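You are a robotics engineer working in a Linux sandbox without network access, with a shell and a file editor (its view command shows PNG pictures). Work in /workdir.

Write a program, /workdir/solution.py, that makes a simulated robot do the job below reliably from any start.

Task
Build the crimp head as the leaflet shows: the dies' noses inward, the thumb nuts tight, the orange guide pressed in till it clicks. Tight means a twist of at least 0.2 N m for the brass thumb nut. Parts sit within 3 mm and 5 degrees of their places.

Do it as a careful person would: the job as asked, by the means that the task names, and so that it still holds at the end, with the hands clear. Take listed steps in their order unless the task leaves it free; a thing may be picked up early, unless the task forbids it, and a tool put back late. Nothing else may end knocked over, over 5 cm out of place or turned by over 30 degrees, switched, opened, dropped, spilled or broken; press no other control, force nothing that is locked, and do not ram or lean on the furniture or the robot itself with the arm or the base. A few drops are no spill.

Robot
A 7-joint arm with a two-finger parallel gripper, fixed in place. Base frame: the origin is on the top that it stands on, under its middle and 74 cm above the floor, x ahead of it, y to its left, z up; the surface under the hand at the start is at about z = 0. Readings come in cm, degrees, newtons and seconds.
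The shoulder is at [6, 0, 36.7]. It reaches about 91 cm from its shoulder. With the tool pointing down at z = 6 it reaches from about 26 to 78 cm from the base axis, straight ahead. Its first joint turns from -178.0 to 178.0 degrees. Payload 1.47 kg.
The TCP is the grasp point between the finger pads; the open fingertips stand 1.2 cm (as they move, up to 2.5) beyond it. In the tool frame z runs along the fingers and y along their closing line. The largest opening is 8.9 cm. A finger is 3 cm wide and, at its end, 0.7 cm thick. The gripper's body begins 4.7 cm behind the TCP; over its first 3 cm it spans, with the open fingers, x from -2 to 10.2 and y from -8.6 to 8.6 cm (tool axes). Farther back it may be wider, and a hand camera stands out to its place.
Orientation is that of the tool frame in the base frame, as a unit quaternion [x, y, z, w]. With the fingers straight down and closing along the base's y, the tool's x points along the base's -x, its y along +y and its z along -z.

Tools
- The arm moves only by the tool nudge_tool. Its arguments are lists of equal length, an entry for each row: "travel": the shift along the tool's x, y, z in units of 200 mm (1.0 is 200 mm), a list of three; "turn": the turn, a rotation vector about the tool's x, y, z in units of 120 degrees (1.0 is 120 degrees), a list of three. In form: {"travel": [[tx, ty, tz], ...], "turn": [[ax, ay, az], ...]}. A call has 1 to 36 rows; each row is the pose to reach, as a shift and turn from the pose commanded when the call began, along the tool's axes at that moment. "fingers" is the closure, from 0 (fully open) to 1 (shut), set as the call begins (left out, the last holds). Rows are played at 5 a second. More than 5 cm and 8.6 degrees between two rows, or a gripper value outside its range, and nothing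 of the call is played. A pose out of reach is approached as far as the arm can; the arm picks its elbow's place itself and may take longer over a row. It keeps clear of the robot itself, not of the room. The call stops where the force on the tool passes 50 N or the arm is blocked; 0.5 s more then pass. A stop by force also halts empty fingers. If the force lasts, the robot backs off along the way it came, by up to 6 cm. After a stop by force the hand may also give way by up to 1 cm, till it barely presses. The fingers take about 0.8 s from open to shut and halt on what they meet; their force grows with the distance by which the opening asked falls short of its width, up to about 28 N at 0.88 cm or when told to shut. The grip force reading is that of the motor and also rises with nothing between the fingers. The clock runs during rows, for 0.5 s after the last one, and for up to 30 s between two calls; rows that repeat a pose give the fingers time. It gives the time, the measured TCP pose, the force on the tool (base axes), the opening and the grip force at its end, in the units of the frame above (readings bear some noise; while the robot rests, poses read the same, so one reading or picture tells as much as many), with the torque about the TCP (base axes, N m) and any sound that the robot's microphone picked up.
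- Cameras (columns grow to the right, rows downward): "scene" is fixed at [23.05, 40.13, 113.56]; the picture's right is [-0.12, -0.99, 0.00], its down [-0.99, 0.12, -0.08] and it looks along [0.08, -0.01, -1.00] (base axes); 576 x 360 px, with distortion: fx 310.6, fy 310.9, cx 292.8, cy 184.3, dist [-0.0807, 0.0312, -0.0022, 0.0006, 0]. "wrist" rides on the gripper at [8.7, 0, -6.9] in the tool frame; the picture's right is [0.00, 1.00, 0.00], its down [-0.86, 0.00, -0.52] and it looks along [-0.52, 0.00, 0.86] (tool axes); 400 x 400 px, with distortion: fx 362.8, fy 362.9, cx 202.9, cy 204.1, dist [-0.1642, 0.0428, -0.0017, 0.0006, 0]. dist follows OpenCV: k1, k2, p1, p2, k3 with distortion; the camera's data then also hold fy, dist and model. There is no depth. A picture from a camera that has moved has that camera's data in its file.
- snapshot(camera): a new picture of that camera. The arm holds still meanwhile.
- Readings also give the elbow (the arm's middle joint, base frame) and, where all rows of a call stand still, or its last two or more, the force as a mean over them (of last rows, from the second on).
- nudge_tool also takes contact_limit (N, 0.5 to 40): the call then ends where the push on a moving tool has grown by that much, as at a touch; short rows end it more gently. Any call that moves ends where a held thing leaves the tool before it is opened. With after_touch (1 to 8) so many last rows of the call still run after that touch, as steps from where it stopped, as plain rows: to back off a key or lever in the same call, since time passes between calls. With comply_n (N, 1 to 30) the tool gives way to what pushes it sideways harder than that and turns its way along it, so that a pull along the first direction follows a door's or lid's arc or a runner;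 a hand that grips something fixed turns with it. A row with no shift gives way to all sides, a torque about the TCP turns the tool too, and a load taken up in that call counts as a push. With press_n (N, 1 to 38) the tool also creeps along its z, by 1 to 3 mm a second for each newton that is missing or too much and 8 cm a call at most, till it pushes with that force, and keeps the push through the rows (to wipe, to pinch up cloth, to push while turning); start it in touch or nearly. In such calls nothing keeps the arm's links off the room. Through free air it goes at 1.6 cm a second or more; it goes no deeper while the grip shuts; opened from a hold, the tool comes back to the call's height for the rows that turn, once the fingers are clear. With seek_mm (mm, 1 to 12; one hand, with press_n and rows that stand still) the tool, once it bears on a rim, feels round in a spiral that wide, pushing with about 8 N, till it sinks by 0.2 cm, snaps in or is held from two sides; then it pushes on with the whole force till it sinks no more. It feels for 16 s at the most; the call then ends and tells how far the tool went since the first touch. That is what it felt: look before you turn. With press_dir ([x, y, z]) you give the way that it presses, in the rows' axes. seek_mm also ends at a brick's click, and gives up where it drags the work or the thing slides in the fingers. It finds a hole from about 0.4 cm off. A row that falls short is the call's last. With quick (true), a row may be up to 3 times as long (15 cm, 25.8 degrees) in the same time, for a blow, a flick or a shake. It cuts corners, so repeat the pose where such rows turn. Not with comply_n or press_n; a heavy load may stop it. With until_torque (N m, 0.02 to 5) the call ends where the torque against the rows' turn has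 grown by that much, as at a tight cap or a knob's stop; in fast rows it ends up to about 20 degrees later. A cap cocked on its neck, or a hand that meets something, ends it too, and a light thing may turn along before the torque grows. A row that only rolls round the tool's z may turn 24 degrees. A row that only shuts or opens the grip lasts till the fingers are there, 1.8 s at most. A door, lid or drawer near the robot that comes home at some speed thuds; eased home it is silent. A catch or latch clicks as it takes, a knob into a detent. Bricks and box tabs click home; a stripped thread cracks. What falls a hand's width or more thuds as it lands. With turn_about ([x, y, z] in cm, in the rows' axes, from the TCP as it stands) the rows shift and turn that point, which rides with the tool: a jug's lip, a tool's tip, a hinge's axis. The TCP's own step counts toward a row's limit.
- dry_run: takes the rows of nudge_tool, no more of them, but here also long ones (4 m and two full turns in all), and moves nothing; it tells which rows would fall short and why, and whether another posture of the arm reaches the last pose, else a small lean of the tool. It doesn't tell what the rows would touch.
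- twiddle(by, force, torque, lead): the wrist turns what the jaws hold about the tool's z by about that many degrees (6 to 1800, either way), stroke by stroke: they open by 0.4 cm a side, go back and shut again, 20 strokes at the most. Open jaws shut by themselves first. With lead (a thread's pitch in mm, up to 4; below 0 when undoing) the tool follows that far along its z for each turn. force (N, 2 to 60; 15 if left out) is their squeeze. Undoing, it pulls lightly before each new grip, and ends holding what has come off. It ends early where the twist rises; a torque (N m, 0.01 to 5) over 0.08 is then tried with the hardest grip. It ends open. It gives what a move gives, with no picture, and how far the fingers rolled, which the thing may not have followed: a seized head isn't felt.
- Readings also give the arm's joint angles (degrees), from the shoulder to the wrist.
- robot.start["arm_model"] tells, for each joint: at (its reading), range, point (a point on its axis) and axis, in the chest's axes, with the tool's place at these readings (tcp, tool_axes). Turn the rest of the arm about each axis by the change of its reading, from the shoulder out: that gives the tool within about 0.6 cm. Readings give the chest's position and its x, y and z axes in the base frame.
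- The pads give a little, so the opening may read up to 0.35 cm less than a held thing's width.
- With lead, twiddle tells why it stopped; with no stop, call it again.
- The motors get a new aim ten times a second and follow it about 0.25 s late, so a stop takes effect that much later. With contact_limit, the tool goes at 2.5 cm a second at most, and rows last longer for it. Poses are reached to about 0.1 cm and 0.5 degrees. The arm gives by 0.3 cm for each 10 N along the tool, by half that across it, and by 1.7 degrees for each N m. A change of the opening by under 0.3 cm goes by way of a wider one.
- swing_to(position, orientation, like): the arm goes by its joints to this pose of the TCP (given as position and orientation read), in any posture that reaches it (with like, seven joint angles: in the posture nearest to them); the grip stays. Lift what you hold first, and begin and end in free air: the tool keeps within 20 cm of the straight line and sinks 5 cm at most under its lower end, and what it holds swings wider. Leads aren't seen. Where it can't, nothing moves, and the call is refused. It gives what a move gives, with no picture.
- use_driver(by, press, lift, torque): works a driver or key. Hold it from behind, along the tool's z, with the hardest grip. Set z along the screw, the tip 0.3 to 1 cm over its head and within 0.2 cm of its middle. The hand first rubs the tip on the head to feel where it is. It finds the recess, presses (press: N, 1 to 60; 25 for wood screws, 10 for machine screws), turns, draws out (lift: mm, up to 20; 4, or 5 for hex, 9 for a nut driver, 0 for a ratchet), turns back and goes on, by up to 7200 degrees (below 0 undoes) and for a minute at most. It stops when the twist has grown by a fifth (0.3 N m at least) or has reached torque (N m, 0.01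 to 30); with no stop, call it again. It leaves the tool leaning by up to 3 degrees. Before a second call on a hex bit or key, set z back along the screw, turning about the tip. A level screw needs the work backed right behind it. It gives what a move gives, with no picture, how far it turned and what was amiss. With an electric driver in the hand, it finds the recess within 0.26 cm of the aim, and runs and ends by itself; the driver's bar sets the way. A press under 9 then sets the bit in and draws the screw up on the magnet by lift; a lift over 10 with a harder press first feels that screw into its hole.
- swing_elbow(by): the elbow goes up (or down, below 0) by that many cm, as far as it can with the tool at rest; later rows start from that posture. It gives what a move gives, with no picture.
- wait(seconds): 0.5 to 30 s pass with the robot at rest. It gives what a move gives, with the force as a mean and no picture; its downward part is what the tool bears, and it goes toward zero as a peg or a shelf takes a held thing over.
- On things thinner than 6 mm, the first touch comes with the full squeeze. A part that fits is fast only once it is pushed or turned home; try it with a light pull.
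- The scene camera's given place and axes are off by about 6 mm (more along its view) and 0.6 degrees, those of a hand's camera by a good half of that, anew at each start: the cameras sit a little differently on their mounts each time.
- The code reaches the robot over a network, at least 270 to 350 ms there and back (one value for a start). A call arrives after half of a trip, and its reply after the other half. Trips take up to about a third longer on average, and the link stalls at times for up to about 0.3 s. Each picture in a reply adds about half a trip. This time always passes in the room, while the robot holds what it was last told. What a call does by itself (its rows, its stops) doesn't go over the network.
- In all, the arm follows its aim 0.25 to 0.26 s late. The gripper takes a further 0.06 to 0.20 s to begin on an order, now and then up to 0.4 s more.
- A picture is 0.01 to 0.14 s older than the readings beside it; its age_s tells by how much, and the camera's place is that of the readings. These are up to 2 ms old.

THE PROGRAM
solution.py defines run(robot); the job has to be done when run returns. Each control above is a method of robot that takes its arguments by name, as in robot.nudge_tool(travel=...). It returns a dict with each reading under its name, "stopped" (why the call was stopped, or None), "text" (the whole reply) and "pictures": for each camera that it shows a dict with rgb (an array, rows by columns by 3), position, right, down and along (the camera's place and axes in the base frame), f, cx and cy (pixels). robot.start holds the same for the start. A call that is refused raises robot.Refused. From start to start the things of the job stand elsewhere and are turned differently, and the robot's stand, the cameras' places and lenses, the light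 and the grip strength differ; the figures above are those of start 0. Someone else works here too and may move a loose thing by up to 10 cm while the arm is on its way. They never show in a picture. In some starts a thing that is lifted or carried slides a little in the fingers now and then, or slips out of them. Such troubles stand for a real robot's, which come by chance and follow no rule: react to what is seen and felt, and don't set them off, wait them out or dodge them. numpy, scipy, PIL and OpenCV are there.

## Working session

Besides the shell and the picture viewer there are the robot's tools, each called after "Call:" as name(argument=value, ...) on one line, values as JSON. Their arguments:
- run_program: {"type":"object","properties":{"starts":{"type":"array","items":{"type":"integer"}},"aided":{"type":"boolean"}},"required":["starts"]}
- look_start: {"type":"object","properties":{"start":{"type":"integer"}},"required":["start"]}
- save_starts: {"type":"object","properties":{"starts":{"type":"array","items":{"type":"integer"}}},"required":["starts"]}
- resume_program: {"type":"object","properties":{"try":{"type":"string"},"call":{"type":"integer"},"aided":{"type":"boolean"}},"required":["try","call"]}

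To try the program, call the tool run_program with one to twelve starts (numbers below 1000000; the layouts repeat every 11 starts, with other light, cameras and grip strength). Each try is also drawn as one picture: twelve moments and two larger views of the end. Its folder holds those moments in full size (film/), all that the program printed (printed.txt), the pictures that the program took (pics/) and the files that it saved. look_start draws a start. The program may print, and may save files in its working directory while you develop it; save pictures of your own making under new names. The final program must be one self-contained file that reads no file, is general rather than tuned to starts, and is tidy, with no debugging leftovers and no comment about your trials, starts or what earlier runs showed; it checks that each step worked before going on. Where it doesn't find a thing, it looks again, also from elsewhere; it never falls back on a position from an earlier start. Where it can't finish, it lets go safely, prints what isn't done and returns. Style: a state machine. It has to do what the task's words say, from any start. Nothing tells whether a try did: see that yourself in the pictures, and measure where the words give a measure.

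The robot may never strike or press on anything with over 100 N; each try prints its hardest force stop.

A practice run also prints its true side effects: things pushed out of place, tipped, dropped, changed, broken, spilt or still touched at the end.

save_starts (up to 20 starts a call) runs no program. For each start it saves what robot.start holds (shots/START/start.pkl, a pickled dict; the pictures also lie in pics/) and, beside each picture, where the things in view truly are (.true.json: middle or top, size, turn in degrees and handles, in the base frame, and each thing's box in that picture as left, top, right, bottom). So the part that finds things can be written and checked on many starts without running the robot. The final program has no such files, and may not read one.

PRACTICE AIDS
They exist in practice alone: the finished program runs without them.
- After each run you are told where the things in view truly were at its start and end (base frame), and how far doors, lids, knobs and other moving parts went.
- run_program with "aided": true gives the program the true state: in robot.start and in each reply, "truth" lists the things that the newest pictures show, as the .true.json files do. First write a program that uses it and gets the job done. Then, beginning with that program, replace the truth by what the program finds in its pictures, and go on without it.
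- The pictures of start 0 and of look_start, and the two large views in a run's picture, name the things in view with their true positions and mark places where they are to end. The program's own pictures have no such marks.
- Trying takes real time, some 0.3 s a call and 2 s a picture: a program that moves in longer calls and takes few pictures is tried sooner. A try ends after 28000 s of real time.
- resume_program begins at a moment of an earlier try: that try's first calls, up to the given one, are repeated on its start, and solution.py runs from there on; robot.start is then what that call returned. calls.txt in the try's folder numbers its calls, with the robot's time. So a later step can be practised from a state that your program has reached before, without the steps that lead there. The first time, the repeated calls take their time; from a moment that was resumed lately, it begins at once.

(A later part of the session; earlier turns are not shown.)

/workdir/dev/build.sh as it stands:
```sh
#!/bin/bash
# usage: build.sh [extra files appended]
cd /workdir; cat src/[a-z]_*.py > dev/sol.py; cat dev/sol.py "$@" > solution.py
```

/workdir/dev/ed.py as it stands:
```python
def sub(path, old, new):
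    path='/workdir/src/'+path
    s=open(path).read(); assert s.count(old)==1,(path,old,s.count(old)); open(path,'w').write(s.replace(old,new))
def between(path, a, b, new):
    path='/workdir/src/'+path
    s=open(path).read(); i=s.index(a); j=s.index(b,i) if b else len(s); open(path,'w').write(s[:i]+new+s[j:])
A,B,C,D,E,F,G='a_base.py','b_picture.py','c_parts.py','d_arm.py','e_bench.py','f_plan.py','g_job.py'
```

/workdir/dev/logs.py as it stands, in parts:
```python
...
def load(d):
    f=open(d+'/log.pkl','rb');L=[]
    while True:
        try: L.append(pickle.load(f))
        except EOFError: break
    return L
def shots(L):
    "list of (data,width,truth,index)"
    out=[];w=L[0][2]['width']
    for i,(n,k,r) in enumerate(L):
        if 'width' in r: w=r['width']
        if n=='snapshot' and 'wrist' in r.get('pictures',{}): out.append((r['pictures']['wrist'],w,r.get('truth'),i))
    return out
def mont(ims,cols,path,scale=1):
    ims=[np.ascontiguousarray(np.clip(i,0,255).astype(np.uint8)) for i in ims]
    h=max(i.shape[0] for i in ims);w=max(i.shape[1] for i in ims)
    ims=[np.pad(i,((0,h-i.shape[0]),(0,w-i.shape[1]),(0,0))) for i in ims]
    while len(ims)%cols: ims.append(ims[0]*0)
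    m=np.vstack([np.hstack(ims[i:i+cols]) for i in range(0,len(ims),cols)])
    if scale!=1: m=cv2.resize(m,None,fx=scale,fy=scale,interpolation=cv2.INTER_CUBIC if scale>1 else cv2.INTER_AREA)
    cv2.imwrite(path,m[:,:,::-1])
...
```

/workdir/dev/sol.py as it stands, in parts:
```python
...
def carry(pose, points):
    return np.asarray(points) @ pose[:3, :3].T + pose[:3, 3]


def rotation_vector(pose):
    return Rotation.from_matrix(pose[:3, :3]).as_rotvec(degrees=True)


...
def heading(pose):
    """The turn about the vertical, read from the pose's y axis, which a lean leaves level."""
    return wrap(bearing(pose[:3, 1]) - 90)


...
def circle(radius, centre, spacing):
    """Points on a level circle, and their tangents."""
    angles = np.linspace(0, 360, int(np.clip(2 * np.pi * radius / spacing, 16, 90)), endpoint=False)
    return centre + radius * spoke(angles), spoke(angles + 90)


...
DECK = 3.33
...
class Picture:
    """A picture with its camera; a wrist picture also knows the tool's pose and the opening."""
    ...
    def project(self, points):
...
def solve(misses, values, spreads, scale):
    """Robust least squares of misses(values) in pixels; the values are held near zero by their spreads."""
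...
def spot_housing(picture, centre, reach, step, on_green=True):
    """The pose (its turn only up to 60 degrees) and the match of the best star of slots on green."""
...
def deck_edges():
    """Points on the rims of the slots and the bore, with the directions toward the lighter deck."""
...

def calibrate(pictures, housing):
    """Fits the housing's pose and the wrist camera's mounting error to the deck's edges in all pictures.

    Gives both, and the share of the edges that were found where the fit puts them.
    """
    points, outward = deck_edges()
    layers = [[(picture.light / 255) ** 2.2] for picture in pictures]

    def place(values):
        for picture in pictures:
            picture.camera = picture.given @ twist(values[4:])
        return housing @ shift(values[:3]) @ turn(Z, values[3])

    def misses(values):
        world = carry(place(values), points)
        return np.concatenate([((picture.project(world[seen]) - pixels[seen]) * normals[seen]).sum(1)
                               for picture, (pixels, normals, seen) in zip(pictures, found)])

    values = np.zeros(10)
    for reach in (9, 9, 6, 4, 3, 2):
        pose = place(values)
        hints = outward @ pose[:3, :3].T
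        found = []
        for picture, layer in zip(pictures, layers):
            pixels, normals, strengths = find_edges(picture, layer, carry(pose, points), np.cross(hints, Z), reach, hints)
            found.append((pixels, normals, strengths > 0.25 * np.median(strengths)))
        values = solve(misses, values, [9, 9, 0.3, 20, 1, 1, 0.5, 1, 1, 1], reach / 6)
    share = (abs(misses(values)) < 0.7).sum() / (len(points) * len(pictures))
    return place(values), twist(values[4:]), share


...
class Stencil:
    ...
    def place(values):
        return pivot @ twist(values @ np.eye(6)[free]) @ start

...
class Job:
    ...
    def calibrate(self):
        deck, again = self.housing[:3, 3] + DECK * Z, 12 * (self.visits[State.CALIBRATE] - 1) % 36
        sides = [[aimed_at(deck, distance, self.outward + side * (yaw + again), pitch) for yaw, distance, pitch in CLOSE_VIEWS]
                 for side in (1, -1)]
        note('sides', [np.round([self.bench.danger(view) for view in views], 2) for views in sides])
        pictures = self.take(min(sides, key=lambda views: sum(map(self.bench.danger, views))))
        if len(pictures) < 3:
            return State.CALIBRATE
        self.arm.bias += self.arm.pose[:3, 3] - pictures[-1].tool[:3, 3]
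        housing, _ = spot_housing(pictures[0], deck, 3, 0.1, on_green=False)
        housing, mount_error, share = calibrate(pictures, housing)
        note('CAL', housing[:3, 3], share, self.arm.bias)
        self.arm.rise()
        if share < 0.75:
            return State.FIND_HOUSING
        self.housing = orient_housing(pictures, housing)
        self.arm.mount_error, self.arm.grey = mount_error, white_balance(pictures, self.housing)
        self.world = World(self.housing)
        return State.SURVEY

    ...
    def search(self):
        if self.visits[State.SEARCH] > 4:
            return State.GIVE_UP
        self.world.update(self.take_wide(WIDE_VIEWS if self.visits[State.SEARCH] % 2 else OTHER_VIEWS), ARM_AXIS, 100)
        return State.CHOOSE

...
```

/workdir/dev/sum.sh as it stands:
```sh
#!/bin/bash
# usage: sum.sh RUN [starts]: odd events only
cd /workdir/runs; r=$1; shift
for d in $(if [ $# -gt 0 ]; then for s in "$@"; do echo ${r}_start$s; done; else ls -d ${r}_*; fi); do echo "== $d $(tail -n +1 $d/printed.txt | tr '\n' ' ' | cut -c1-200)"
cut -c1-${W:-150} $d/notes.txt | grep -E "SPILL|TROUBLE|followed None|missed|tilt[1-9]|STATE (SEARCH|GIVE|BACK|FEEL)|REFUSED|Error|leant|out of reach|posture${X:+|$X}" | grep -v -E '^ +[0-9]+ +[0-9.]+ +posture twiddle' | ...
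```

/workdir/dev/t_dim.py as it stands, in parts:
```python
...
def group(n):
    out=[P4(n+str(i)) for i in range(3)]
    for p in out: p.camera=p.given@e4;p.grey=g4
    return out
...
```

```bash
cd /workdir; time python dev/t_plan.py 2>&1 | cut -c1-170 | head -60
```

```text
START 11
  bush      r 47 roll   15 lean   0 w2.0 cost 1.05 hz0.12 room4.9 -> seat r 38 roll   -0 hz0.00 maxhz0.12 feet 4.3 7.3 4.3 n21 t 0.3 0.0 0.1
  die       r 73 roll   59 lean -10 w1.2 cost 3.40 hz0.09 room9.0 -> park r 52 roll    0 hz0.00 maxhz0.19 feet 4.3 4.3 4.3 n16 t 0.5 0.6 0.1
  cover     r 31 roll    0 lean   0 w2.8 cost 0.00 hz0.00 room3.5 -> seat r 38 roll  -48 hz0.00 maxhz0.00 feet 4.7 11.4 8.3 n16 t 0.2 0.0 0.2
START 12
  die       r 52 roll   89 lean   0 w1.2 cost 0.92 hz0.08 room9.0 -> seat r 32 roll  -65 hz0.00 maxhz0.08 feet 4.2 6.5 6.5 n19 t 0.1 0.0 0.1
  die       r 58 roll  -74 lean   0 w1.2 cost 1.43 hz0.14 room3.7 -> seat r 36 roll  -55 hz0.00 maxhz0.14 feet 4.2 8.0 6.5 n19 t 0.1 0.0 0.1
  die       r 69 roll -108 lean   0 w1.2 cost 1.72 hz0.15 room9.0 -> seat r 33 roll   66 hz0.00 maxhz0.15 feet 4.2 6.5 6.5 n26 t 0.1 0.0 0.1
  die       r 69 roll  131 lean   0 w1.2 cost 3.85 hz0.37 room9.0 -> seat r 36 roll   56 hz0.21 maxhz0.37 feet 4.2 6.5 6.5 n20 t 0.4 0.0 0.1
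  cover     r 18 roll   15 lean  10 w2.8 cost 0.79 hz0.00 room1.5 -> seat r 34 roll    2 hz0.00 maxhz0.00 feet 5.0 8.7 8.3 n11 t 3.1 0.0 0.1
START 13
  bush      r 49 roll    0 lean   0 w2.0 cost 0.99 hz0.10 room0.9 -> seat r 39 roll   -3 hz0.00 maxhz0.10 feet 4.2 4.2 4.2 n10 t 0.2 0.0 0.1
  die       r 45 roll  -13 lean   0 w1.2 cost 1.54 hz0.17 room1.5 -> seat r 41 roll   63 hz0.00 maxhz0.17 feet 4.2 7.9 6.4 n11 t 0.2 0.0 0.1
  die       r 72 roll  140 lean  10 w1.2 cost 3.29 hz0.03 room2.2 -> park r 50 roll   20 hz0.00 maxhz0.03 feet 4.2 4.2 4.2 n19 t 0.8 0.5 0.1
  die       r 74 roll -145 lean  20 w3.6 cost 4.22 hz0.03 room3.7 -> park r 58 roll    0 hz0.00 maxhz0.03 feet 4.2 4.2 4.2 n24 t 0.5 0.8 0.1
  cover     r 15 roll    0 lean  15 w2.8 cost 1.15 hz0.00 room2.8 -> seat r 40 roll   10 hz0.00 maxhz0.00 feet 4.6 8.6 8.2 n16 t 0.9 0.0 0.1
  thumb nut r 37 roll   75 lean   0 w2.5 cost 1.88 hz0.19 room9.0 -> seat r 39 roll  -88 hz0.00 maxhz0.19 feet 4.5 8.2 8.2 n24 t 0.6 0.0 0.1
  thumb nut r 78 roll  150 lean  30 w2.5 cost 5.01 hz0.13 room9.0 -> park r 53 roll   20 hz0.00 maxhz0.13 feet 4.2 4.2 4.2 n20 t 4.3 0.4 0.1
START 47
  die       r 64 roll  -60 lean   0 w1.2 cost 1.02 hz0.10 room3.6 -> seat r 42 roll  -57 hz0.00 maxhz0.10 feet 4.3 8.0 6.5 n15 t 0.1 0.0 0.1
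  die       r 45 roll   64 lean   0 w1.2 cost 1.20 hz0.06 room0.6 -> seat r 39 roll -117 hz0.00 maxhz0.06 feet 4.3 6.5 6.5 n24 t 0.1 0.0 0.1
  die       r 77 roll   -7 lean -15 w1.2 cost 3.38 hz0.09 room2.6 -> park r 42 roll    0 hz0.00 maxhz0.10 feet 4.3 4.3 4.3 n20 t 0.9 0.1 0.1
  die       r 74 roll   -7 lean -10 w1.2 cost 4.10 hz0.19 room9.0 -> park r 41 roll    0 hz0.00 maxhz0.19 feet 4.3 4.3 4.3 n22 t 0.4 0.1 0.1
  cover     r 18 roll   -0 lean  10 w2.8 cost 0.78 hz0.00 room9.0 -> seat r 41 roll  -39 hz0.00 maxhz0.00 feet 4.7 8.7 8.3 n16 t 1.8 0.0 0.1
START 15
  die       r 61 roll  -78 lean   0 w1.2 cost 0.96 hz0.09 room9.0 -> seat r 44 roll   13 hz0.00 maxhz0.09 feet 4.2 8.0 5.0 n17 t 0.1 0.0 0.1
  die       r 36 roll -137 lean   0 w1.2 cost 2.52 hz0.22 room1.8 -> seat r 43 roll  -42 hz0.00 maxhz0.21 feet 4.2 8.0 6.5 n12 t 0.2 0.0 0.1
  die       r 66 roll    7 lean -25 w1.2 cost 2.82 hz0.00 room9.0 -> park r 59 roll   20 hz0.00 maxhz0.00 feet 4.2 4.2 4.2 n6 t 0.3 0.2 0.0
  die       r 60 roll   20 lean   0 w1.2 cost 0.01 hz0.00 room9.0 -> seat r 38 roll  131 hz0.00 maxhz0.16 feet 4.2 8.0 6.5 n15 t 0.1 0.0 0.1
  die       r 78 roll   13 lean -20 w1.2 cost 3.69 hz0.11 room2.6 -> park r 59 roll   20 hz0.00 maxhz0.19 feet 4.2 4.2 4.2 n21 t 0.8 0.5 0.1
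  die       r 73 roll  -22 lean  -5 w1.2 cost 4.00 hz0.19 room9.0 -> park r 60 roll    0 hz0.00 maxhz0.28 feet 4.2 4.2 4.2 n11 t 0.6 0.1 0.1
  cover     r 19 roll    0 lean   5 w2.8 cost 0.50 hz0.00 room1.1 -> seat r 40 roll  -29 hz0.00 maxhz0.00 feet 4.7 8.5 8.3 n15 t 0.9 0.0 0.2
START 16
  die       r 53 roll   50 lean   0 w1.2 cost 0.88 hz0.09 room9.0 -> seat r 40 roll  -84 hz0.00 maxhz0.09 feet 4.2 6.4 6.4 n19 t 0.1 0.0 0.1
  die       r 25 roll   36 lean   0 w1.2 cost 2.03 hz0.22 room1.5 -> seat r 40 roll  -94 hz0.00 maxhz0.22 feet 4.2 7.9 6.4 n20 t 0.0 0.0 0.2
  cover     r 16 roll   14 lean  15 w2.8 cost 1.17 hz0.00 room1.7 -> seat r 40 roll    9 hz0.00 maxhz0.00 feet 4.7 8.5 8.3 n15 t 1.5 0.0 0.1
  thumb nut r 48 roll  105 lean   0 w2.5 cost 1.36 hz0.11 room1.7 -> seat r 45 roll  -86 hz0.00 maxhz0.11 feet 4.3 8.6 8.3 n25 t 1.4 0.0 0.2
  thumb nut r 76 roll -150 lean  20 w2.5 cost 3.66 hz0.02 room1.7 -> park r 54 roll   20 hz0.01 maxhz0.15 feet 4.2 4.2 4.2 n24 t 10.9 0.9 0.1
  thumb nut r 77 roll  -30 lean -20 w2.5 cost 3.75 hz0.11 room9.0 -> park r 57 roll   20 hz0.00 maxhz0.12 feet 4.2 4.2 4.2 n13 t 3.5 0.1 0.0
START 17
  die       r 62 roll  -33 lean   0 w1.2 cost 1.09 hz0.12 room9.0 -> seat r 36 roll   71 hz0.00 maxhz0.12 feet 4.3 8.0 6.5 n19 t 0.0 0.0 0.1
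  die       r 31 roll  -75 lean   0 w1.2 cost 1.15 hz0.11 room2.4 -> seat r 35 roll  -98 hz0.00 maxhz0.11 feet 4.3 6.5 6.5 n12 t 0.0 0.0 0.1
  cover     r 18 roll   15 lean  10 w2.8 cost 0.83 hz0.00 room1.0 -> seat r 36 roll   16 hz0.00 maxhz0.00 feet 4.9 8.5 8.3 n12 t 1.3 0.0 0.1
  thumb nut r 37 roll -105 lean   0 w2.5 cost 2.14 hz0.20 room1.6 -> seat r 34 roll  -86 hz0.00 maxhz0.20 feet 5.2 8.3 8.3 n9 t 0.2 0.0 0.0
START 18
  die       r 39 roll  -72 lean   0 w1.2 cost 0.97 hz0.09 room4.5 -> seat r 38 roll  -23 hz0.00 maxhz0.09 feet 4.3 8.0 6.5 n13 t 0.1 0.0 0.1
  die       r 54 roll   47 lean   0 w1.2 cost 1.12 hz0.12 room9.0 -> seat r 35 roll  -91 hz0.00 maxhz0.12 feet 4.3 6.5 6.5 n24 t 0.0 0.0 0.1
  die       r 72 roll   -9 lean   0 w1.2 cost 3.62 hz0.16 room3.1 -> park r 53 roll   20 hz0.01 maxhz0.16 feet 4.3 4.3 4.3 n12 t 0.3 0.2 0.0
  cover     r 29 roll   15 lean   0 w2.8 cost 0.02 hz0.00 room1.6 -> seat r 35 roll    4 hz0.00 maxhz0.01 feet 4.7 8.7 8.3 n17 t 0.1 0.0 0.1
  thumb nut r 63 roll  -30 lean   0 w2.5 cost 0.84 hz0.09 room9.0 -> seat r 33 roll  -89 hz0.00 maxhz0.09 feet 4.6 9.2 8.3 n19 t 0.3 0.0 0.1
  thumb nut r 74 roll -150 lean  20 w2.5 cost 4.28 hz0.09 room9.0 -> park r 48 roll    0 hz0.00 maxhz0.09 feet 4.3 4.3 4.3 n25 t 2.8 0.7 0.1
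START 41
  die       r 67 roll -129 lean   0 w1.2 cost 1.73 hz0.14 room9.0 -> seat r 35 roll  -75 hz0.00 maxhz0.13 feet 4.2 8.0 6.5 n21 t 0.0 0.0 0.1
  cover     r 21 roll    0 lean   0 w2.8 cost 0.19 hz0.00 room9.0 -> seat r 36 roll  -34 hz0.00 maxhz0.00 feet 4.9 8.6 8.3 n13 t 0.1 0.0 0.1
  thumb nut r 71 roll -135 lean   0 w2.5 cost 2.28 hz0.19 room9.0 -> seat r 40 roll  -83 hz0.00 maxhz0.23 feet 4.6 8.3 8.3 n22 t 0.6 0.0 0.1
  thumb nut r 21 roll   30 lean  25 w2.5 cost 3.77 hz0.00 room0.6 -> park r 31 roll   20 hz0.00 maxhz0.00 feet 11.0 11.0 4.2 n7 t 1.3 0.1 0.1
  guide     r 17 roll   44 lean  15 w2.2 cost 2.87 hz0.00 room1.9 -> park r 31 roll   20 hz0.00 maxhz0.00 feet 4.2 4.2 4.2 n11 t 1.1 0.0 0.1
START 20
  bush      r 44 roll  -75 lean   0 w2.0 cost 2.26 hz0.19 room0.7 -> seat r 42 roll    2 hz0.00 maxhz0.18 feet 4.1 7.1 4.1 n11 t 0.3 0.0 0.1
  die       r 61 roll  -14 lean   0 w1.2 cost 2.30 hz0.26 room9.0 -> seat r 45 roll  -22 hz0.00 maxhz0.26 feet 4.1 4.9 4.9 n12 t 0.2 0.0 0.1
real	1m40.378s
user	1m39.977s
sys	0m0.568s
```

Call:
run_program(starts=[114,115,116,117,118,119,120,121,122,123,124], aided=true)

```text
start 114: the program ran to its end; ended at 1232 s after 396 calls; force stops 0; side effects: none; picture: runs/016_start114/film.png
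truly, at the start (base frame, cm): brass nest bush middle [32.4, 3.5, 1.2], turned -92.0 degrees; crimp die middle [59.6, 28.7, 1.7], turned 108.0 degrees; crimp die middle [77.0, 30.3, 1.7], turned 10.0 degrees; crimp die middle [42.5, -3.1, 1.7], turned 134.0 degrees; crimp die middle [78.0, 11.9, 1.7], turned -149.0 degrees; crimp die middle [71.1, 1.1, 1.7], turned -5.0 degrees; crimp die middle [64.6, -4.9, 1.7], turned 108.0 degrees; blue head cover middle [20.9, 12.1, 1.1], turned 175.0 degrees; brass thumb nut middle [61.0, 5.4, 0.8], turned -103.0 degrees; brass thumb nut middle [71.8, 26.5, 0.8], turned 64.0 degrees; brass thumb nut middle [50.5, 25.1, 0.8], turned 122.0 degrees; orange sleeve guide middle [32.1, 18.3, 1.2], turned -175.0 degrees; leaflet middle [32.6, -19.8, 13.3], turned -172.0 degrees
truly, at the end (base frame, cm): blue head cover middle [45.1, 10.0, 6.8], turned 180.0 degrees; brass thumb nut middle [45.0, 4.8, 7.1], turned -122.0 degrees; brass thumb nut middle [49.5, 12.6, 7.1], turned -133.0 degrees; brass thumb nut middle [40.5, 12.6, 7.1], turned -165.0 degrees; orange sleeve guide middle [45.1, 10.0, 8.1], turned 169.0 degrees; leaflet middle [32.6, -19.8, 13.3], turned -172.0 degrees
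The crimp head is built.
calls 396 time 1231.5

start 115: the program ran to its end; ended at 1137 s after 380 calls; force stops 0; side effects: none; picture: runs/016_start115/film.png
truly, at the start (base frame, cm): brass nest bush middle [48.9, 31.4, 1.2], turned 144.0 degrees; crimp die middle [54.7, 12.0, 1.7], turned 78.0 degrees; crimp die middle [43.8, 33.5, 1.7], turned 15.0 degrees; crimp die middle [26.9, 24.5, 1.7], turned 144.0 degrees; crimp die middle [41.9, 38.5, 1.7], turned -3.0 degrees; crimp die middle [56.8, 35.1, 1.7], turned 64.0 degrees; crimp die middle [30.0, 9.9, 1.7], turned 169.0 degrees; blue head cover middle [19.0, 9.7, 1.1], turned -179.0 degrees; brass thumb nut middle [33.1, 40.0, 0.8], turned 164.0 degrees; brass thumb nut middle [71.1, 39.3, 0.8], turned -61.0 degrees; brass thumb nut middle [73.5, 33.0, 0.8], turned -60.0 degrees; orange sleeve guide middle [30.2, 33.8, 1.2], turned -136.0 degrees; leaflet middle [49.7, -4.5, 13.3], turned -175.0 degrees
truly, at the end (base frame, cm): blue head cover middle [40.0, 20.0, 6.8], turned -180.0 degrees; brass thumb nut middle [44.5, 22.6, 7.1], turned -58.0 degrees; brass thumb nut middle [40.0, 14.8, 7.1], turned -29.0 degrees; brass thumb nut middle [35.5, 22.6, 7.1], turned -146.0 degrees; orange sleeve guide middle [40.0, 20.0, 8.1], turned -136.0 degrees; leaflet middle [49.7, -4.5, 13.3], turned -175.0 degrees
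The crimp head is built.
calls 380 time 1136.9

start 116: the program ran to its end; ended at 1065 s after 355 calls; force stops 0; side effects: none; picture: runs/016_start116/film.png
truly, at the start (base frame, cm): brass nest bush middle [33.7, 30.8, 1.2], turned -87.0 degrees; crimp die middle [60.3, 27.7, 1.7], turned 61.0 degrees; crimp die middle [65.9, 26.2, 1.7], turned -179.0 degrees; crimp die middle [52.3, 23.7, 1.7], turned 76.0 degrees; crimp die middle [36.3, -6.3, 1.7], turned 65.0 degrees; crimp die middle [39.6, 21.8, 1.7], turned 35.0 degrees; crimp die middle [32.8, 20.1, 1.7], turned 173.0 degrees; blue head cover middle [21.5, 8.4, 1.1], turned -167.0 degrees; brass thumb nut middle [42.7, -7.2, 0.8], turned 102.0 degrees; brass thumb nut middle [21.3, 29.0, 0.8], turned -133.0 degrees; brass thumb nut middle [61.3, -2.3, 0.8], turned 91.0 degrees; orange sleeve guide middle [45.2, 22.7, 1.2], turned -83.0 degrees
truly, at the end (base frame, cm): blue head cover middle [40.1, 10.0, 6.8], turned 180.0 degrees; brass thumb nut middle [44.5, 12.6, 7.1], turned 93.0 degrees; brass thumb nut middle [40.0, 4.8, 7.1], turned -160.0 degrees; brass thumb nut middle [35.5, 12.6, 7.1], turned 170.0 degrees; orange sleeve guide middle [40.1, 10.0, 8.1], turned -83.0 degrees; leaflet middle [40.8, -22.1, 13.3], turned -175.0 degrees
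The crimp head is built.
calls 355 time 1064.6

start 117: the program ran to its end; ended at 1624 s after 614 calls; force stops 0; side effects: none; picture: runs/016_start117/film.png
truly, at the start (base frame, cm): brass nest bush middle [37.0, 31.8, 1.2], turned 148.0 degrees; crimp die middle [45.4, 40.1, 1.7], turned -169.0 degrees; crimp die middle [25.5, 30.6, 1.7], turned -79.0 degrees; crimp die middle [62.3, 33.5, 1.7], turned -107.0 degrees; crimp die middle [44.3, 5.1, 1.7], turned 81.0 degrees; crimp die middle [63.4, 41.6, 1.7], turned 43.0 degrees; crimp die middle [60.5, 6.3, 1.7], turned 140.0 degrees; blue head cover middle [10.3, 28.8, 1.1], turned -144.0 degrees; brass thumb nut middle [56.6, 35.7, 0.8], turned 98.0 degrees; brass thumb nut middle [53.3, 41.7, 0.8], turned -28.0 degrees; brass thumb nut middle [69.2, 37.4, 0.8], turned -100.0 degrees; orange sleeve guide middle [47.3, 17.9, 1.2], turned -131.0 degrees; leaflet middle [40.5, -9.4, 13.3], turned 176.0 degrees
truly, at the end (base frame, cm): blue head cover middle [35.0, 19.9, 6.8], turned 180.0 degrees; brass thumb nut middle [30.5, 22.6, 7.1], turned -157.0 degrees; brass thumb nut middle [35.0, 14.8, 7.1], turned 28.0 degrees; brass thumb nut middle [39.5, 22.6, 7.1], turned 14.0 degrees; orange sleeve guide middle [35.0, 19.9, 8.1], turned -115.0 degrees; leaflet middle [40.4, -12.2, 13.3], turned 175.0 degrees
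The crimp head is built.
calls 614 time 1623.7

start 118: the program ran to its end; ended at 390 s after 240 calls; force stops 0; side effects: none; picture: runs/016_start118/film.png
truly, at the start (base frame, cm): brass nest bush middle [33.0, 34.5, 1.2], turned 119.0 degrees; crimp die middle [57.2, 42.1, 1.7], turned -9.0 degrees; crimp die middle [32.6, 42.0, 1.7], turned 150.0 degrees; crimp die middle [24.7, 30.9, 1.7], turned 75.0 degrees; crimp die middle [47.3, 22.9, 1.7], turned -8.0 degrees; crimp die middle [54.0, 32.7, 1.7], turned -50.0 degrees; crimp die middle [53.9, 21.4, 1.7], turned 177.0 degrees; blue head cover middle [26.8, 2.6, 1.1], turned 42.0 degrees; brass thumb nut middle [52.9, 52.8, 0.8], turned -44.0 degrees; brass thumb nut middle [27.7, 37.2, 0.8], turned -55.0 degrees; brass thumb nut middle [16.3, 19.6, 0.8], turned -116.0 degrees; orange sleeve guide middle [18.2, 11.7, 1.2], turned -46.0 degrees
truly, at the end (base frame, cm): brass nest bush middle [33.0, 34.5, 1.2], turned 119.0 degrees; crimp die middle [57.2, 42.1, 1.7], turned -9.0 degrees; crimp die middle [32.6, 42.0, 1.7], turned 150.0 degrees; crimp die middle [24.7, 30.9, 1.7], turned 75.0 degrees; crimp die middle [47.3, 22.9, 1.7], turned -8.0 degrees; crimp die middle [54.0, 32.7, 1.7], turned -50.0 degrees; crimp die middle [53.9, 21.4, 1.7], turned 177.0 degrees; blue head cover middle [26.8, 2.6, 1.1], turned 42.0 degrees; brass thumb nut middle [52.9, 52.8, 0.8], turned -44.0 degrees; brass thumb nut middle [27.7, 37.2, 0.8], turned -55.0 degrees; brass thumb nut middle [16.3, 19.6, 0.8], turned -116.0 degrees; orange sleeve guide middle [18.2, 11.7, 1.2], turned -46.0 degrees; leaflet middle [54.8, -3.5, 13.3], turned -142.0 degrees
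Not done: the housing was not found
calls 240 time 389.4

start 119: the program ran to its end; ended at 1719 s after 412 calls; force stops 0; side effects: none; picture: runs/016_start119/film.png
truly, at the start (base frame, cm): brass nest bush middle [47.5, 14.3, 1.2], turned 13.0 degrees; crimp die middle [73.4, 34.7, 1.7], turned -169.0 degrees; crimp die middle [40.4, 14.9, 1.7], turned 118.0 degrees; crimp die middle [46.4, 34.6, 1.7], turned -102.0 degrees; crimp die middle [46.8, 44.5, 1.7], turned 60.0 degrees; crimp die middle [67.9, 39.0, 1.7], turned -123.0 degrees; crimp die middle [28.8, 15.9, 1.7], turned -161.0 degrees; blue head cover middle [15.3, 30.6, 1.1], turned -153.0 degrees; brass thumb nut middle [51.8, 14.5, 0.8], turned 84.0 degrees; brass thumb nut middle [70.1, 44.7, 0.8], turned 48.0 degrees; brass thumb nut middle [38.1, 42.5, 0.8], turned -137.0 degrees; orange sleeve guide middle [2.8, 28.9, 1.2], turned -98.0 degrees; leaflet middle [44.1, -0.6, 13.3], turned 174.0 degrees
truly, at the end (base frame, cm): blue head cover middle [40.0, 25.0, 6.8], turned -180.0 degrees; brass thumb nut middle [44.5, 27.6, 7.1], turned 103.0 degrees; brass thumb nut middle [40.0, 19.8, 7.1], turned 123.0 degrees; brass thumb nut middle [35.5, 27.6, 7.1], turned -55.0 degrees; orange sleeve guide middle [40.0, 25.0, 8.1], turned -128.0 degrees; leaflet middle [44.1, -0.6, 13.3], turned 174.0 degrees
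The crimp head is built.
calls 412 time 1718.6

start 120: the program ran to its end; ended at 1195 s after 369 calls; force stops 0; side effects: none; picture: runs/016_start120/film.png
truly, at the start (base frame, cm): brass nest bush middle [52.5, 9.6, 1.2], turned -99.0 degrees; crimp die middle [37.7, 37.2, 1.7], turned 106.0 degrees; crimp die middle [72.5, 7.4, 1.7], turned 28.0 degrees; crimp die middle [24.2, 23.6, 1.7], turned -139.0 degrees; crimp die middle [46.2, 39.6, 1.7], turned 1.0 degrees; crimp die middle [39.9, 4.9, 1.7], turned 6.0 degrees; crimp die middle [48.7, 6.2, 1.7], turned 4.0 degrees; blue head cover middle [19.1, 12.2, 1.1], turned -165.0 degrees; brass thumb nut middle [47.2, 33.6, 0.8], turned -39.0 degrees; brass thumb nut middle [32.5, 11.0, 0.8], turned 75.0 degrees; brass thumb nut middle [28.4, 36.1, 0.8], turned -59.0 degrees; orange sleeve guide middle [38.8, 29.3, 1.2], turned 73.0 degrees; leaflet middle [46.1, -10.7, 13.3], turned -179.0 degrees
truly, at the end (base frame, cm): blue head cover middle [40.1, 20.0, 6.8], turned 180.0 degrees; brass thumb nut middle [44.5, 22.6, 7.1], turned 23.0 degrees; brass thumb nut middle [40.0, 14.8, 7.1], turned 91.0 degrees; brass thumb nut middle [35.5, 22.6, 7.1], turned 41.0 degrees; orange sleeve guide middle [40.1, 20.0, 8.1], turned 14.0 degrees; leaflet middle [46.1, -10.7, 13.3], turned -179.0 degrees
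truly, parts that move: top tool cabinet drawer slides from 0 (shut) to 375 (open) mm: 0 at the start, 0 to 0 on the way, 0 at the end; second tool cabinet drawer slides from 0 (shut) to 375 (open) mm: 0 at the start, 0 to 0 on the way, 0 at the end
The crimp head is built.
calls 369 time 1195.2

start 121: the program ran to its end; ended at 1473 s after 729 calls; force stops 0; side effects: none; picture: runs/016_start121/film.png
truly, at the start (base frame, cm): brass nest bush middle [9.3, 46.9, 1.2], turned -53.0 degrees; crimp die middle [59.1, 43.0, 1.7], turned -167.0 degrees; crimp die middle [31.7, 42.3, 1.7], turned 179.0 degrees; crimp die middle [66.9, 39.5, 1.7], turned -27.0 degrees; crimp die middle [44.0, 41.6, 1.7], turned 104.0 degrees; crimp die middle [37.4, 39.6, 1.7], turned -161.0 degrees; crimp die middle [23.4, 16.9, 1.7], turned 21.0 degrees; blue head cover middle [10.1, 30.3, 1.1], turned 174.0 degrees; brass thumb nut middle [63.6, 19.7, 0.8], turned -109.0 degrees; brass thumb nut middle [22.1, 22.6, 0.8], turned -112.0 degrees; brass thumb nut middle [19.5, 42.7, 0.8], turned 85.0 degrees; orange sleeve guide middle [20.7, 34.2, 1.2], turned -44.0 degrees
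truly, at the end (base frame, cm): blue head cover middle [35.0, 25.0, 6.8], turned 180.0 degrees; brass thumb nut middle [34.8, 12.8, 1.3], turned -171.0 degrees; brass thumb nut middle [53.1, 19.1, 0.8], turned -128.0 degrees; brass thumb nut middle [39.4, 7.1, 0.8], turned 49.0 degrees; orange sleeve guide middle [20.7, 34.2, 1.2], turned -44.0 degrees; leaflet middle [53.1, -9.7, 13.3], turned -163.0 degrees
Not done: 3 x thumb nut, 1 x guide
calls 729 time 1472.7

start 122: the program ran to its end; ended at 1370 s after 440 calls; force stops 0; side effects: none; picture: runs/016_start122/film.png
truly, at the start (base frame, cm): brass nest bush middle [24.3, 14.9, 1.2], turned 161.0 degrees; crimp die middle [54.4, 19.6, 1.7], turned 115.0 degrees; crimp die middle [54.4, 11.1, 1.7], turned -175.0 degrees; crimp die middle [73.6, -14.5, 1.7], turned -143.0 degrees; crimp die middle [61.8, -14.8, 1.7], turned 60.0 degrees; crimp die middle [73.7, 10.3, 1.7], turned -63.0 degrees; crimp die middle [48.9, 18.4, 1.7], turned -11.0 degrees; blue head cover middle [24.3, -0.4, 1.1], turned 166.0 degrees; brass thumb nut middle [55.2, -6.6, 0.8], turned 125.0 degrees; brass thumb nut middle [51.7, -1.4, 0.8], turned -38.0 degrees; brass thumb nut middle [41.7, 15.1, 0.8], turned 97.0 degrees; orange sleeve guide middle [46.7, 10.6, 1.2], turned 37.0 degrees; leaflet middle [34.6, -24.6, 13.3], turned -177.0 degrees
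truly, at the end (base frame, cm): blue head cover middle [40.0, 0.0, 6.8], turned 180.0 degrees; brass thumb nut middle [40.0, -5.2, 7.1], turned 98.0 degrees; brass thumb nut middle [35.5, 2.6, 7.1], turned -22.0 degrees; brass thumb nut middle [44.5, 2.6, 7.1], turned 154.0 degrees; orange sleeve guide middle [40.0, 0.0, 8.1], turned 112.0 degrees; leaflet middle [34.6, -24.6, 13.3], turned -177.0 degrees
truly, parts that move: top tool cabinet drawer slides from 0 (shut) to 375 (open) mm: 0 at the start, 0 to 0 on the way, 0 at the end; second tool cabinet drawer slides from 0 (shut) to 375 (open) mm: 0 at the start, 0 to 0 on the way, 0 at the end
The crimp head is built.
calls 440 time 1370.3

start 123: the program ran to its end; ended at 1645 s after 512 calls; force stops 0; side effects: none; picture: runs/016_start123/film.png
truly, at the start (base frame, cm): brass nest bush middle [54.5, -4.4, 1.2], turned 55.0 degrees; crimp die middle [51.1, 17.5, 1.7], turned -94.0 degrees; crimp die middle [78.2, 13.5, 1.7], turned -114.0 degrees; crimp die middle [44.8, 17.0, 1.7], turned 4.0 degrees; crimp die middle [74.1, 19.4, 1.7], turned 57.0 degrees; crimp die middle [36.5, 17.4, 1.7], turned -129.0 degrees; crimp die middle [49.6, -5.7, 1.7], turned 6.0 degrees; blue head cover middle [20.2, 5.3, 1.1], turned -157.0 degrees; brass thumb nut middle [78.7, 24.6, 0.8], turned 89.0 degrees; brass thumb nut middle [43.8, -6.9, 0.8], turned 81.0 degrees; brass thumb nut middle [33.0, 25.0, 0.8], turned -135.0 degrees; orange sleeve guide middle [35.5, 0.7, 1.2], turned 161.0 degrees; leaflet middle [40.2, -26.0, 13.3], turned -164.0 degrees
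truly, at the end (base frame, cm): blue head cover middle [44.8, 5.0, 6.8], turned 180.0 degrees; brass thumb nut middle [40.4, 7.6, 7.1], turned 169.0 degrees; brass thumb nut middle [49.4, 7.6, 7.1], turned 38.0 degrees; brass thumb nut middle [44.9, -0.2, 7.1], turned -143.0 degrees; orange sleeve guide middle [44.8, 5.0, 8.1], turned -64.0 degrees; leaflet middle [40.2, -26.0, 13.3], turned -164.0 degrees
The crimp head is built.
calls 512 time 1645.2

start 124: the program ran to its end; ended at 1425 s after 671 calls; force stops 0; side effects: none; picture: runs/016_start124/film.png
truly, at the start (base frame, cm): brass nest bush middle [32.5, 49.1, 1.2], turned -79.0 degrees; crimp die middle [44.9, 59.1, 1.7], turned -13.0 degrees; crimp die middle [22.8, 41.3, 1.7], turned 2.0 degrees; crimp die middle [52.8, 57.9, 1.7], turned -121.0 degrees; crimp die middle [37.4, 39.3, 1.7], turned 69.0 degrees; crimp die middle [46.9, 64.1, 1.7], turned 65.0 degrees; crimp die middle [59.8, 34.1, 1.7], turned 94.0 degrees; blue head cover middle [23.4, 5.3, 1.1], turned -82.0 degrees; brass thumb nut middle [27.1, 44.3, 0.8], turned -21.0 degrees; brass thumb nut middle [52.3, 35.2, 0.8], turned -61.0 degrees; brass thumb nut middle [37.8, 51.2, 0.8], turned -3.0 degrees; orange sleeve guide middle [21.4, 22.0, 1.2], turned -29.0 degrees; leaflet middle [64.9, 17.1, 13.3], turned -142.0 degrees
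truly, at the end (base frame, cm): crimp die middle [35.9, 25.9, 3.9], turned -74.0 degrees; blue head cover middle [35.3, 28.2, 6.8], turned -15.0 degrees; brass thumb nut middle [27.1, 44.3, 0.8], turned -21.0 degrees; brass thumb nut middle [38.9, 24.5, 7.1], turned -4.0 degrees; brass thumb nut middle [23.1, 35.0, 0.8], turned -14.0 degrees; orange sleeve guide middle [21.4, 22.0, 1.2], turned -29.0 degrees
Not done: 2 x thumb nut, 1 x guide
calls 671 time 1424.8
```

```bash
cd /workdir; N=12 dev/sum.sh 016 114 115 116 117 119 120 122 123
```

```text
== 016_start114 The crimp head is built. calls 396 time 1231.5 
== 016_start115 The crimp head is built. calls 380 time 1136.9 
   1    1.2     posture nudge_tool [-103.0, -52.1, 64.3, 122.2, 45.4, 87.8, 126.7]
 265  629.6     posture nudge_tool [86.3, 11.4, -47.7, 122.3, 1.5, 31.4, 21.4]
== 016_start116 The crimp head is built. calls 355 time 1064.6 
 280  634.9     posture nudge_tool [58.7, 12.8, -45.1, 153.9, 28.9, 19.0, 74.5]
== 016_start117 The crimp head is built. calls 614 time 1623.7 
   1    1.1     posture nudge_tool [89.6, 60.7, -117.0, 121.7, 51.3, 94.5, 139.2]
 154  272.2 TROUBLE Dropped()
 211  372.2 pick <die m0.77 at [41.53  8.57  1.74] tilt180 roll106 lean30>-60 w1.2 c18.3 bench>
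 214  386.5 TROUBLE Blocked('something is in the way')
 228  410.3 pick <die m0.76 at [41.49  8.6   1.74] tilt180 roll-73 lean5>5 w1.2 c20.5 bench>
 258  485.2 pick <die m0.79 at [56.99 10.9   1.74] tilt180 roll-129 lean30>-60 w1.2 c13.3 bench>
 272  528.8     posture nudge_tool [104.6, 68.3, -49.7, 139.8, 4.4, -43.8, 64.5]
 273  530.0     posture nudge_tool [108.6, 76.1, -48.5, 139.2, 15.4, -47.5, 65.7]
 278  539.9     posture nudge_tool [113.0, 74.5, -46.7, 144.3, 19.3, -48.2, 64.7]
 279  542.1     posture nudge_tool [139.5, 40.1, -85.3, 157.8, 4.3, -28.9, 45.4]
 280  544.1     posture nudge_tool [139.4, 40.3, -85.0, 157.8, 4.5, -28.9, 45.5]
 291  562.5 pick <die m0.71 at [44.39 36.73  1.34] tilt63 roll21 lean5>-60 w1.2 c3.0 bench>
== 016_start119 The crimp head is built. calls 412 time 1718.6 
== 016_start120 The crimp head is built. calls 369 time 1195.2 
   1    1.5     posture nudge_tool [87.3, -31.5, -59.6, 124.5, -27.8, 74.4, -140.2]
 169  328.7 TROUBLE Blocked('something is in the way')
 196  402.2     posture nudge_tool [-39.2, 27.6, 59.7, 141.0, -46.1, 33.4, -61.7]
 198  405.2     posture nudge_tool [-32.8, 30.9, 51.7, 140.3, -53.2, 30.1, -56.3]
 199  406.5     posture nudge_tool [-32.6, 31.1, 51.9, 139.9, -52.8, 30.9, -56.6]
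 200  407.8     posture nudge_tool [-32.4, 31.3, 51.5, 139.8, -53.1, 30.8, -56.4]
 201  409.1     posture nudge_tool [-32.7, 30.9, 51.7, 140.1, -53.0, 30.2, -56.2]
 202  410.3     posture nudge_tool [-32.6, 31.2, 51.8, 139.9, -52.8, 30.6, -56.7]
 203  413.6     posture nudge_tool [-31.7, 31.8, 50.7, 139.7, -53.7, 30.3, -55.9]
 204  417.3     posture nudge_tool [-29.9, 33.3, 48.2, 139.2, -55.9, 29.2, -54.6]
 205  418.6     posture nudge_tool [-29.9, 33.3, 48.2, 139.1, -56.0, 29.2, -54.6]
 206  420.0     posture nudge_tool [-36.8, 27.9, 57.1, 141.2, -47.3, 31.9, -60.4]
== 016_start122 The crimp head is built. calls 440 time 1370.3 
   1    1.5     posture nudge_tool [-99.3, -51.8, 64.0, 122.3, 45.0, 87.7, 130.1]
== 016_start123 The crimp head is built. calls 512 time 1645.2 
   1    1.8     posture nudge_tool [97.5, -50.8, -69.2, 116.8, -46.5, 87.7, -139.1]
 225  408.6 TROUBLE Dropped()
 437 1518.4 missed 2.18 [-0.01 -0.04  0.  ]
 464 1563.4 missed 2.20 [0.04 0.   0.02]
```

```bash
cd /workdir; head -24 runs/016_start118/notes.txt | cut -c1-160
```

```text
   0    0.0 STATE FIND_HOUSING
   3    4.0 housing 0.88 [34.4 21.1  0. ]
   3    4.0 STATE CALIBRATE
   3    4.0 sides [array([0.18, 0.  , 0.  , 0.  ], dtype=float32), array([0.18, 0.  , 0.01, 0.  ], dtype=float32)]
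  11   17.4 CAL [34.52 21.26  0.37] 0.55 [0.13 0.01 0.07]
  12   19.6 STATE FIND_HOUSING
  15   22.9 housing 0.88 [34.6 21.1  0. ]
  15   22.9 STATE CALIBRATE
  15   22.9 sides [array([0.24, 0.  , 0.  , 0.  ], dtype=float32), array([0.06, 0.  , 0.03, 0.  ], dtype=float32)]
  23   35.5 CAL [34.81 21.49 -0.49] 0.61 [0.13 0.01 0.04]
  24   37.8 STATE FIND_HOUSING
  27   41.3 housing 0.87 [34.4 21.1  0. ]
  27   41.3 STATE CALIBRATE
  27   41.3 sides [array([0.14, 0.  , 0.  , 0.  ], dtype=float32), array([0.  , 0.  , 0.14, 0.  ], dtype=float32)]
  35   57.3 CAL [34.5  20.93  0.42] 0.57 [ 0.13 -0.02  0.05]
  36   59.5 STATE FIND_HOUSING
  39   63.3 housing 0.88 [34.4 21.1  0. ]
  39   63.3 STATE CALIBRATE
  39   63.3 sides [array([0.19, 0.  , 0.  , 0.  ], dtype=float32), array([0.19, 0.  , 0.01, 0.  ], dtype=float32)]
  47   76.8 CAL [34.53 21.22  0.39] 0.55 [ 0.1  -0.    0.01]
  48   78.9 STATE FIND_HOUSING
  51   82.1 housing 0.88 [34.4 21.1  0. ]
  51   82.1 STATE CALIBRATE
  51   82.1 sides [array([0.24, 0.  , 0.  , 0.  ], dtype=float32), array([0.06, 0.  , 0.04, 0.  ], dtype=float32)]
```

```bash
cd /workdir/dev; grep -h CAL\  ../runs/016_start*/notes.txt | grep -v STATE | awk '$1<14' | cut -c1-100; python - <<'E'
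from logs import *
from sol import *
np.set_printoptions(precision=2,suppress=True,linewidth=200)
L=load('/workdir/runs/016_start118');S=shots(L)
P=[Picture(d,w) for d,w,t,i in S[1:5]];print([i for d,w,t,i in S[:5]])
h,m=spot_housing(P[0],np.array([34.4,21.1,3.33]),3,.1,on_green=False);print(h[:3,3],heading(h),m)
print([t for t in S[1][2] if 'hous' in t['name']])
h2,e,s=calibrate(P,h);print(h2[:3,3],heading(h2),s,e[:3,3],rotation_vector(e))
pts,_=deck_edges();ims=[]
for p in P:
    im=np.uint8(255*(p.rgb/255)**.7).copy()
    for q in p.project(carry(h2,pts)): cv2.circle(im,tuple(np.int32(q*16)),12,(255,0,255),-1,cv2.LINE_AA,4)
    ims.append(im)
mont(ims,4,'/workdir/view/a.png',.9)
E
```

```text
  11   18.6 CAL [45.09  9.94  0.04] 0.97 [-0.05  0.03  0.08]
  11   17.9 CAL [39.96 20.07 -0.03] 0.97 [ 0.05 -0.12  0.04]
  11   18.1 CAL [39.99  9.89  0.04] 0.97 [ 0.01  0.09 -0.01]
  11   18.0 CAL [35.01 20.09  0.04] 0.95 [-0.02 -0.16  0.06]
  11   17.4 CAL [34.52 21.26  0.37] 0.55 [0.13 0.01 0.07]
  11   18.7 CAL [40.04 25.11  0.06] 0.96 [-0.11 -0.11 -0.02]
  11   18.9 CAL [40.   20.06 -0.01] 0.95 [ 0.06 -0.12  0.05]
  11   17.8 CAL [35.04 25.09  0.08] 0.95 [-0.04 -0.09  0.05]
  11   18.5 CAL [40.01 -0.07  0.02] 0.97 [0.02 0.1  0.06]
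  11   18.8 CAL [45.    5.03  0.04] 0.96 [-0.13 -0.02  0.07]
  11   18.7 CAL [35.32 28.33  0.04] 0.95 [-0.02 -0.11  0.  ]
[3, 5, 7, 9, 11]
[34.5 21.3  0. ] 45.0 0.82331425
[]
[34.52 21.26  0.37] 43.87952010301103 0.5479166666666667 [ 0.61  0.68 -0.8 ] [ 1.58 -1.53  0.9 ]
```

View /workdir/view/a.png

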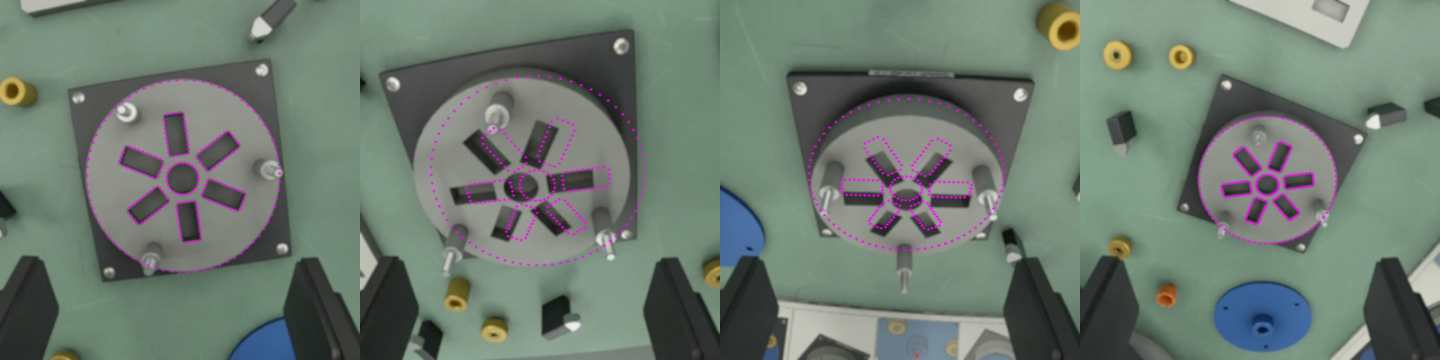

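```bash
cd /workdir/dev; python - <<'E'
from ed import *
sub(B,'''def calibrate(pictures, housing):
    """Fits the housing's pose and the wrist camera's mounting error to the deck's edges in all pictures.

    Gives both, and the share of the edges that were found where the fit puts them.
    """
    points, outward = deck_edges()
''','''def calibrate(pictures, near):
    """Fits the housing's pose and the wrist camera's mounting error to the deck's edges in all pictures.

    Gives both, and the share of the edges that were found where the fit puts them.
    """
    sightings = [spot_housing(picture, near, 3.5, 0.1, on_green=False)[0] for picture in pictures]
    middles = [picture.project(carry(pose, DECK * Z)) for picture, pose in zip(pictures, sightings)]
    housing, spreads = sightings[0], [9, 9, 0.3, 20, 1, 1, 0.5, 1, 1, 1]
    points, outward = deck_edges()
''')
sub(B,'''    values = np.zeros(10)
    for reach in (9, 9''','''    def rough_misses(values):
        middle = carry(place(values), DECK * Z)
        return np.ravel([picture.project(middle) - pixel for picture, pixel in zip(pictures, middles)])

    values = solve(rough_misses, np.zeros(10), np.divide(spreads, 3), 20)
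    for reach in (9, 9''')
sub(B,"values = solve(misses, values, [9, 9, 0.3, 20, 1, 1, 0.5, 1, 1, 1], reach / 6)","values = solve(misses, values, spreads, reach / 6)")
sub(G,"""        housing, _ = spot_housing(pictures[0], deck, 3, 0.1, on_green=False)
        housing, mount_error, share = calibrate(pictures, housing)
""","""        housing, mount_error, share = calibrate(pictures, deck)
""")
E
./build.sh dev/trace.py; python - <<'E'
from logs import *
from sol import *
import glob,re
np.set_printoptions(precision=2,suppress=True,linewidth=200)
for d in sorted(glob.glob('/workdir/runs/01[456]_*')):
    L=load(d);S=shots(L)
    near=np.array(re.search(r'housing \S+ \[(.*)\]',open(d+'/notes.txt').read()).group(1).split(),float)
    P=[Picture(x,w) for x,w,t,i in S[1:5]]
    h2,e,s=calibrate(P,near);print(d[-12:],h2[:3,3],round(s,2),e[:3,3],rotation_vector(e))
E
```

```text
014_start100 [39.96 -0.12  0.01] 0.96 [ 0.14 -0.17 -0.03] [-0.18  0.07  0.16]
014_start101 [44.76  5.04  0.06] 0.97 [-0.01 -0.19 -0.43] [-0.27  0.47 -0.38]
014_start102 [35.29 28.32  0.07] 0.97 [ 0.38 -0.01 -0.7 ] [-0.31 -0.19  0.05]
014_start103 [44.97  9.96 -0.01] 0.96 [ 0.02  0.39 -0.74] [ 0.03  0.24 -0.05]
014_start104 [40.11 19.94  0.05] 0.96 [0.27 0.04 0.19] [0.3  0.08 0.12]
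014_start105 [40.04 10.08  0.03] 0.96 [-0.2  -0.03 -0.52] [0.21 0.27 0.13]
014_start106 [35.02 19.9   0.02] 0.96 [-0.22 -0.08  0.15] [0.02 0.12 0.09]
014_start107 [35.26 21.15 -0.02] 0.97 [-0.13 -0.02  0.17] [-0.68  0.43 -0.57]
014_start108 [39.95 25.07  0.07] 0.95 [ 0.13  0.23 -0.28] [-0.04  0.2  -0.19]
014_start109 [39.85 19.98  0.  ] 0.95 [-0.05  0.21  0.  ] [ 0.39  0.27 -0.06]
/014_start11 [34.95 24.99 -0.02] 0.95 [-0.2  -0.25 -0.09] [ 0.16 -0.13 -0.08]
015_start110 [35.02 25.04  0.1 ] 0.95 [-0.16 -0.37 -0.28] [ 0.16  0.27 -0.38]
015_start111 [40.03 -0.13 -0.03] 0.97 [0.09 0.16 0.51] [-0.33  0.43 -0.11]
015_start112 [44.78  5.11  0.03] 0.97 [-0.03 -0.06 -0.26] [-0.01 -0.07 -0.15]
015_start113 [35.28 28.25  0.01] 0.97 [ 0.37  0.27 -0.51] [-0.24  0.24 -0.19]
016_start114 [45.09  9.94  0.04] 0.97 [0.27 0.07 0.38] [0.05 0.   0.21]
016_start115 [39.96 20.07 -0.03] 0.97 [ 0.1  -0.08 -0.35] [-0.67  0.13 -0.4 ]
016_start116 [39.99  9.89  0.04] 0.97 [ 0.15  0.14 -0.09] [-0.44  0.95 -0.33]
016_start117 [35.01 20.09  0.04] 0.95 [-0.28 -0.11  0.13] [ 0.06 -0.22 -0.03]
016_start118 [35.24 21.27  0.01] 0.96 [ 0.5  -0.47 -0.54] [ 0.2  -0.1  -0.21]
016_start119 [40.04 25.11  0.06] 0.96 [ 0.07 -0.03  0.35] [ 0.22 -0.58  0.11]
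016_start120 [40.   20.06 -0.01] 0.95 [ 0.16  0.1  -0.45] [-0.04 -0.02  0.08]
016_start121 [35.04 25.09  0.08] 0.95 [ 0.05  0.3  -0.21] [ 0.   -0.26  0.09]
016_start122 [40.01 -0.07  0.02] 0.98 [0.03 0.35 0.31] [ 0.03 -0.11  0.  ]
016_start123 [45.    5.03  0.04] 0.96 [-0.2  -0.23  0.22] [-0.    0.22 -0.38]
016_start124 [35.32 28.33  0.04] 0.95 [ 0.   -0.15  0.07] [-0.25  0.22 -0.47]
```

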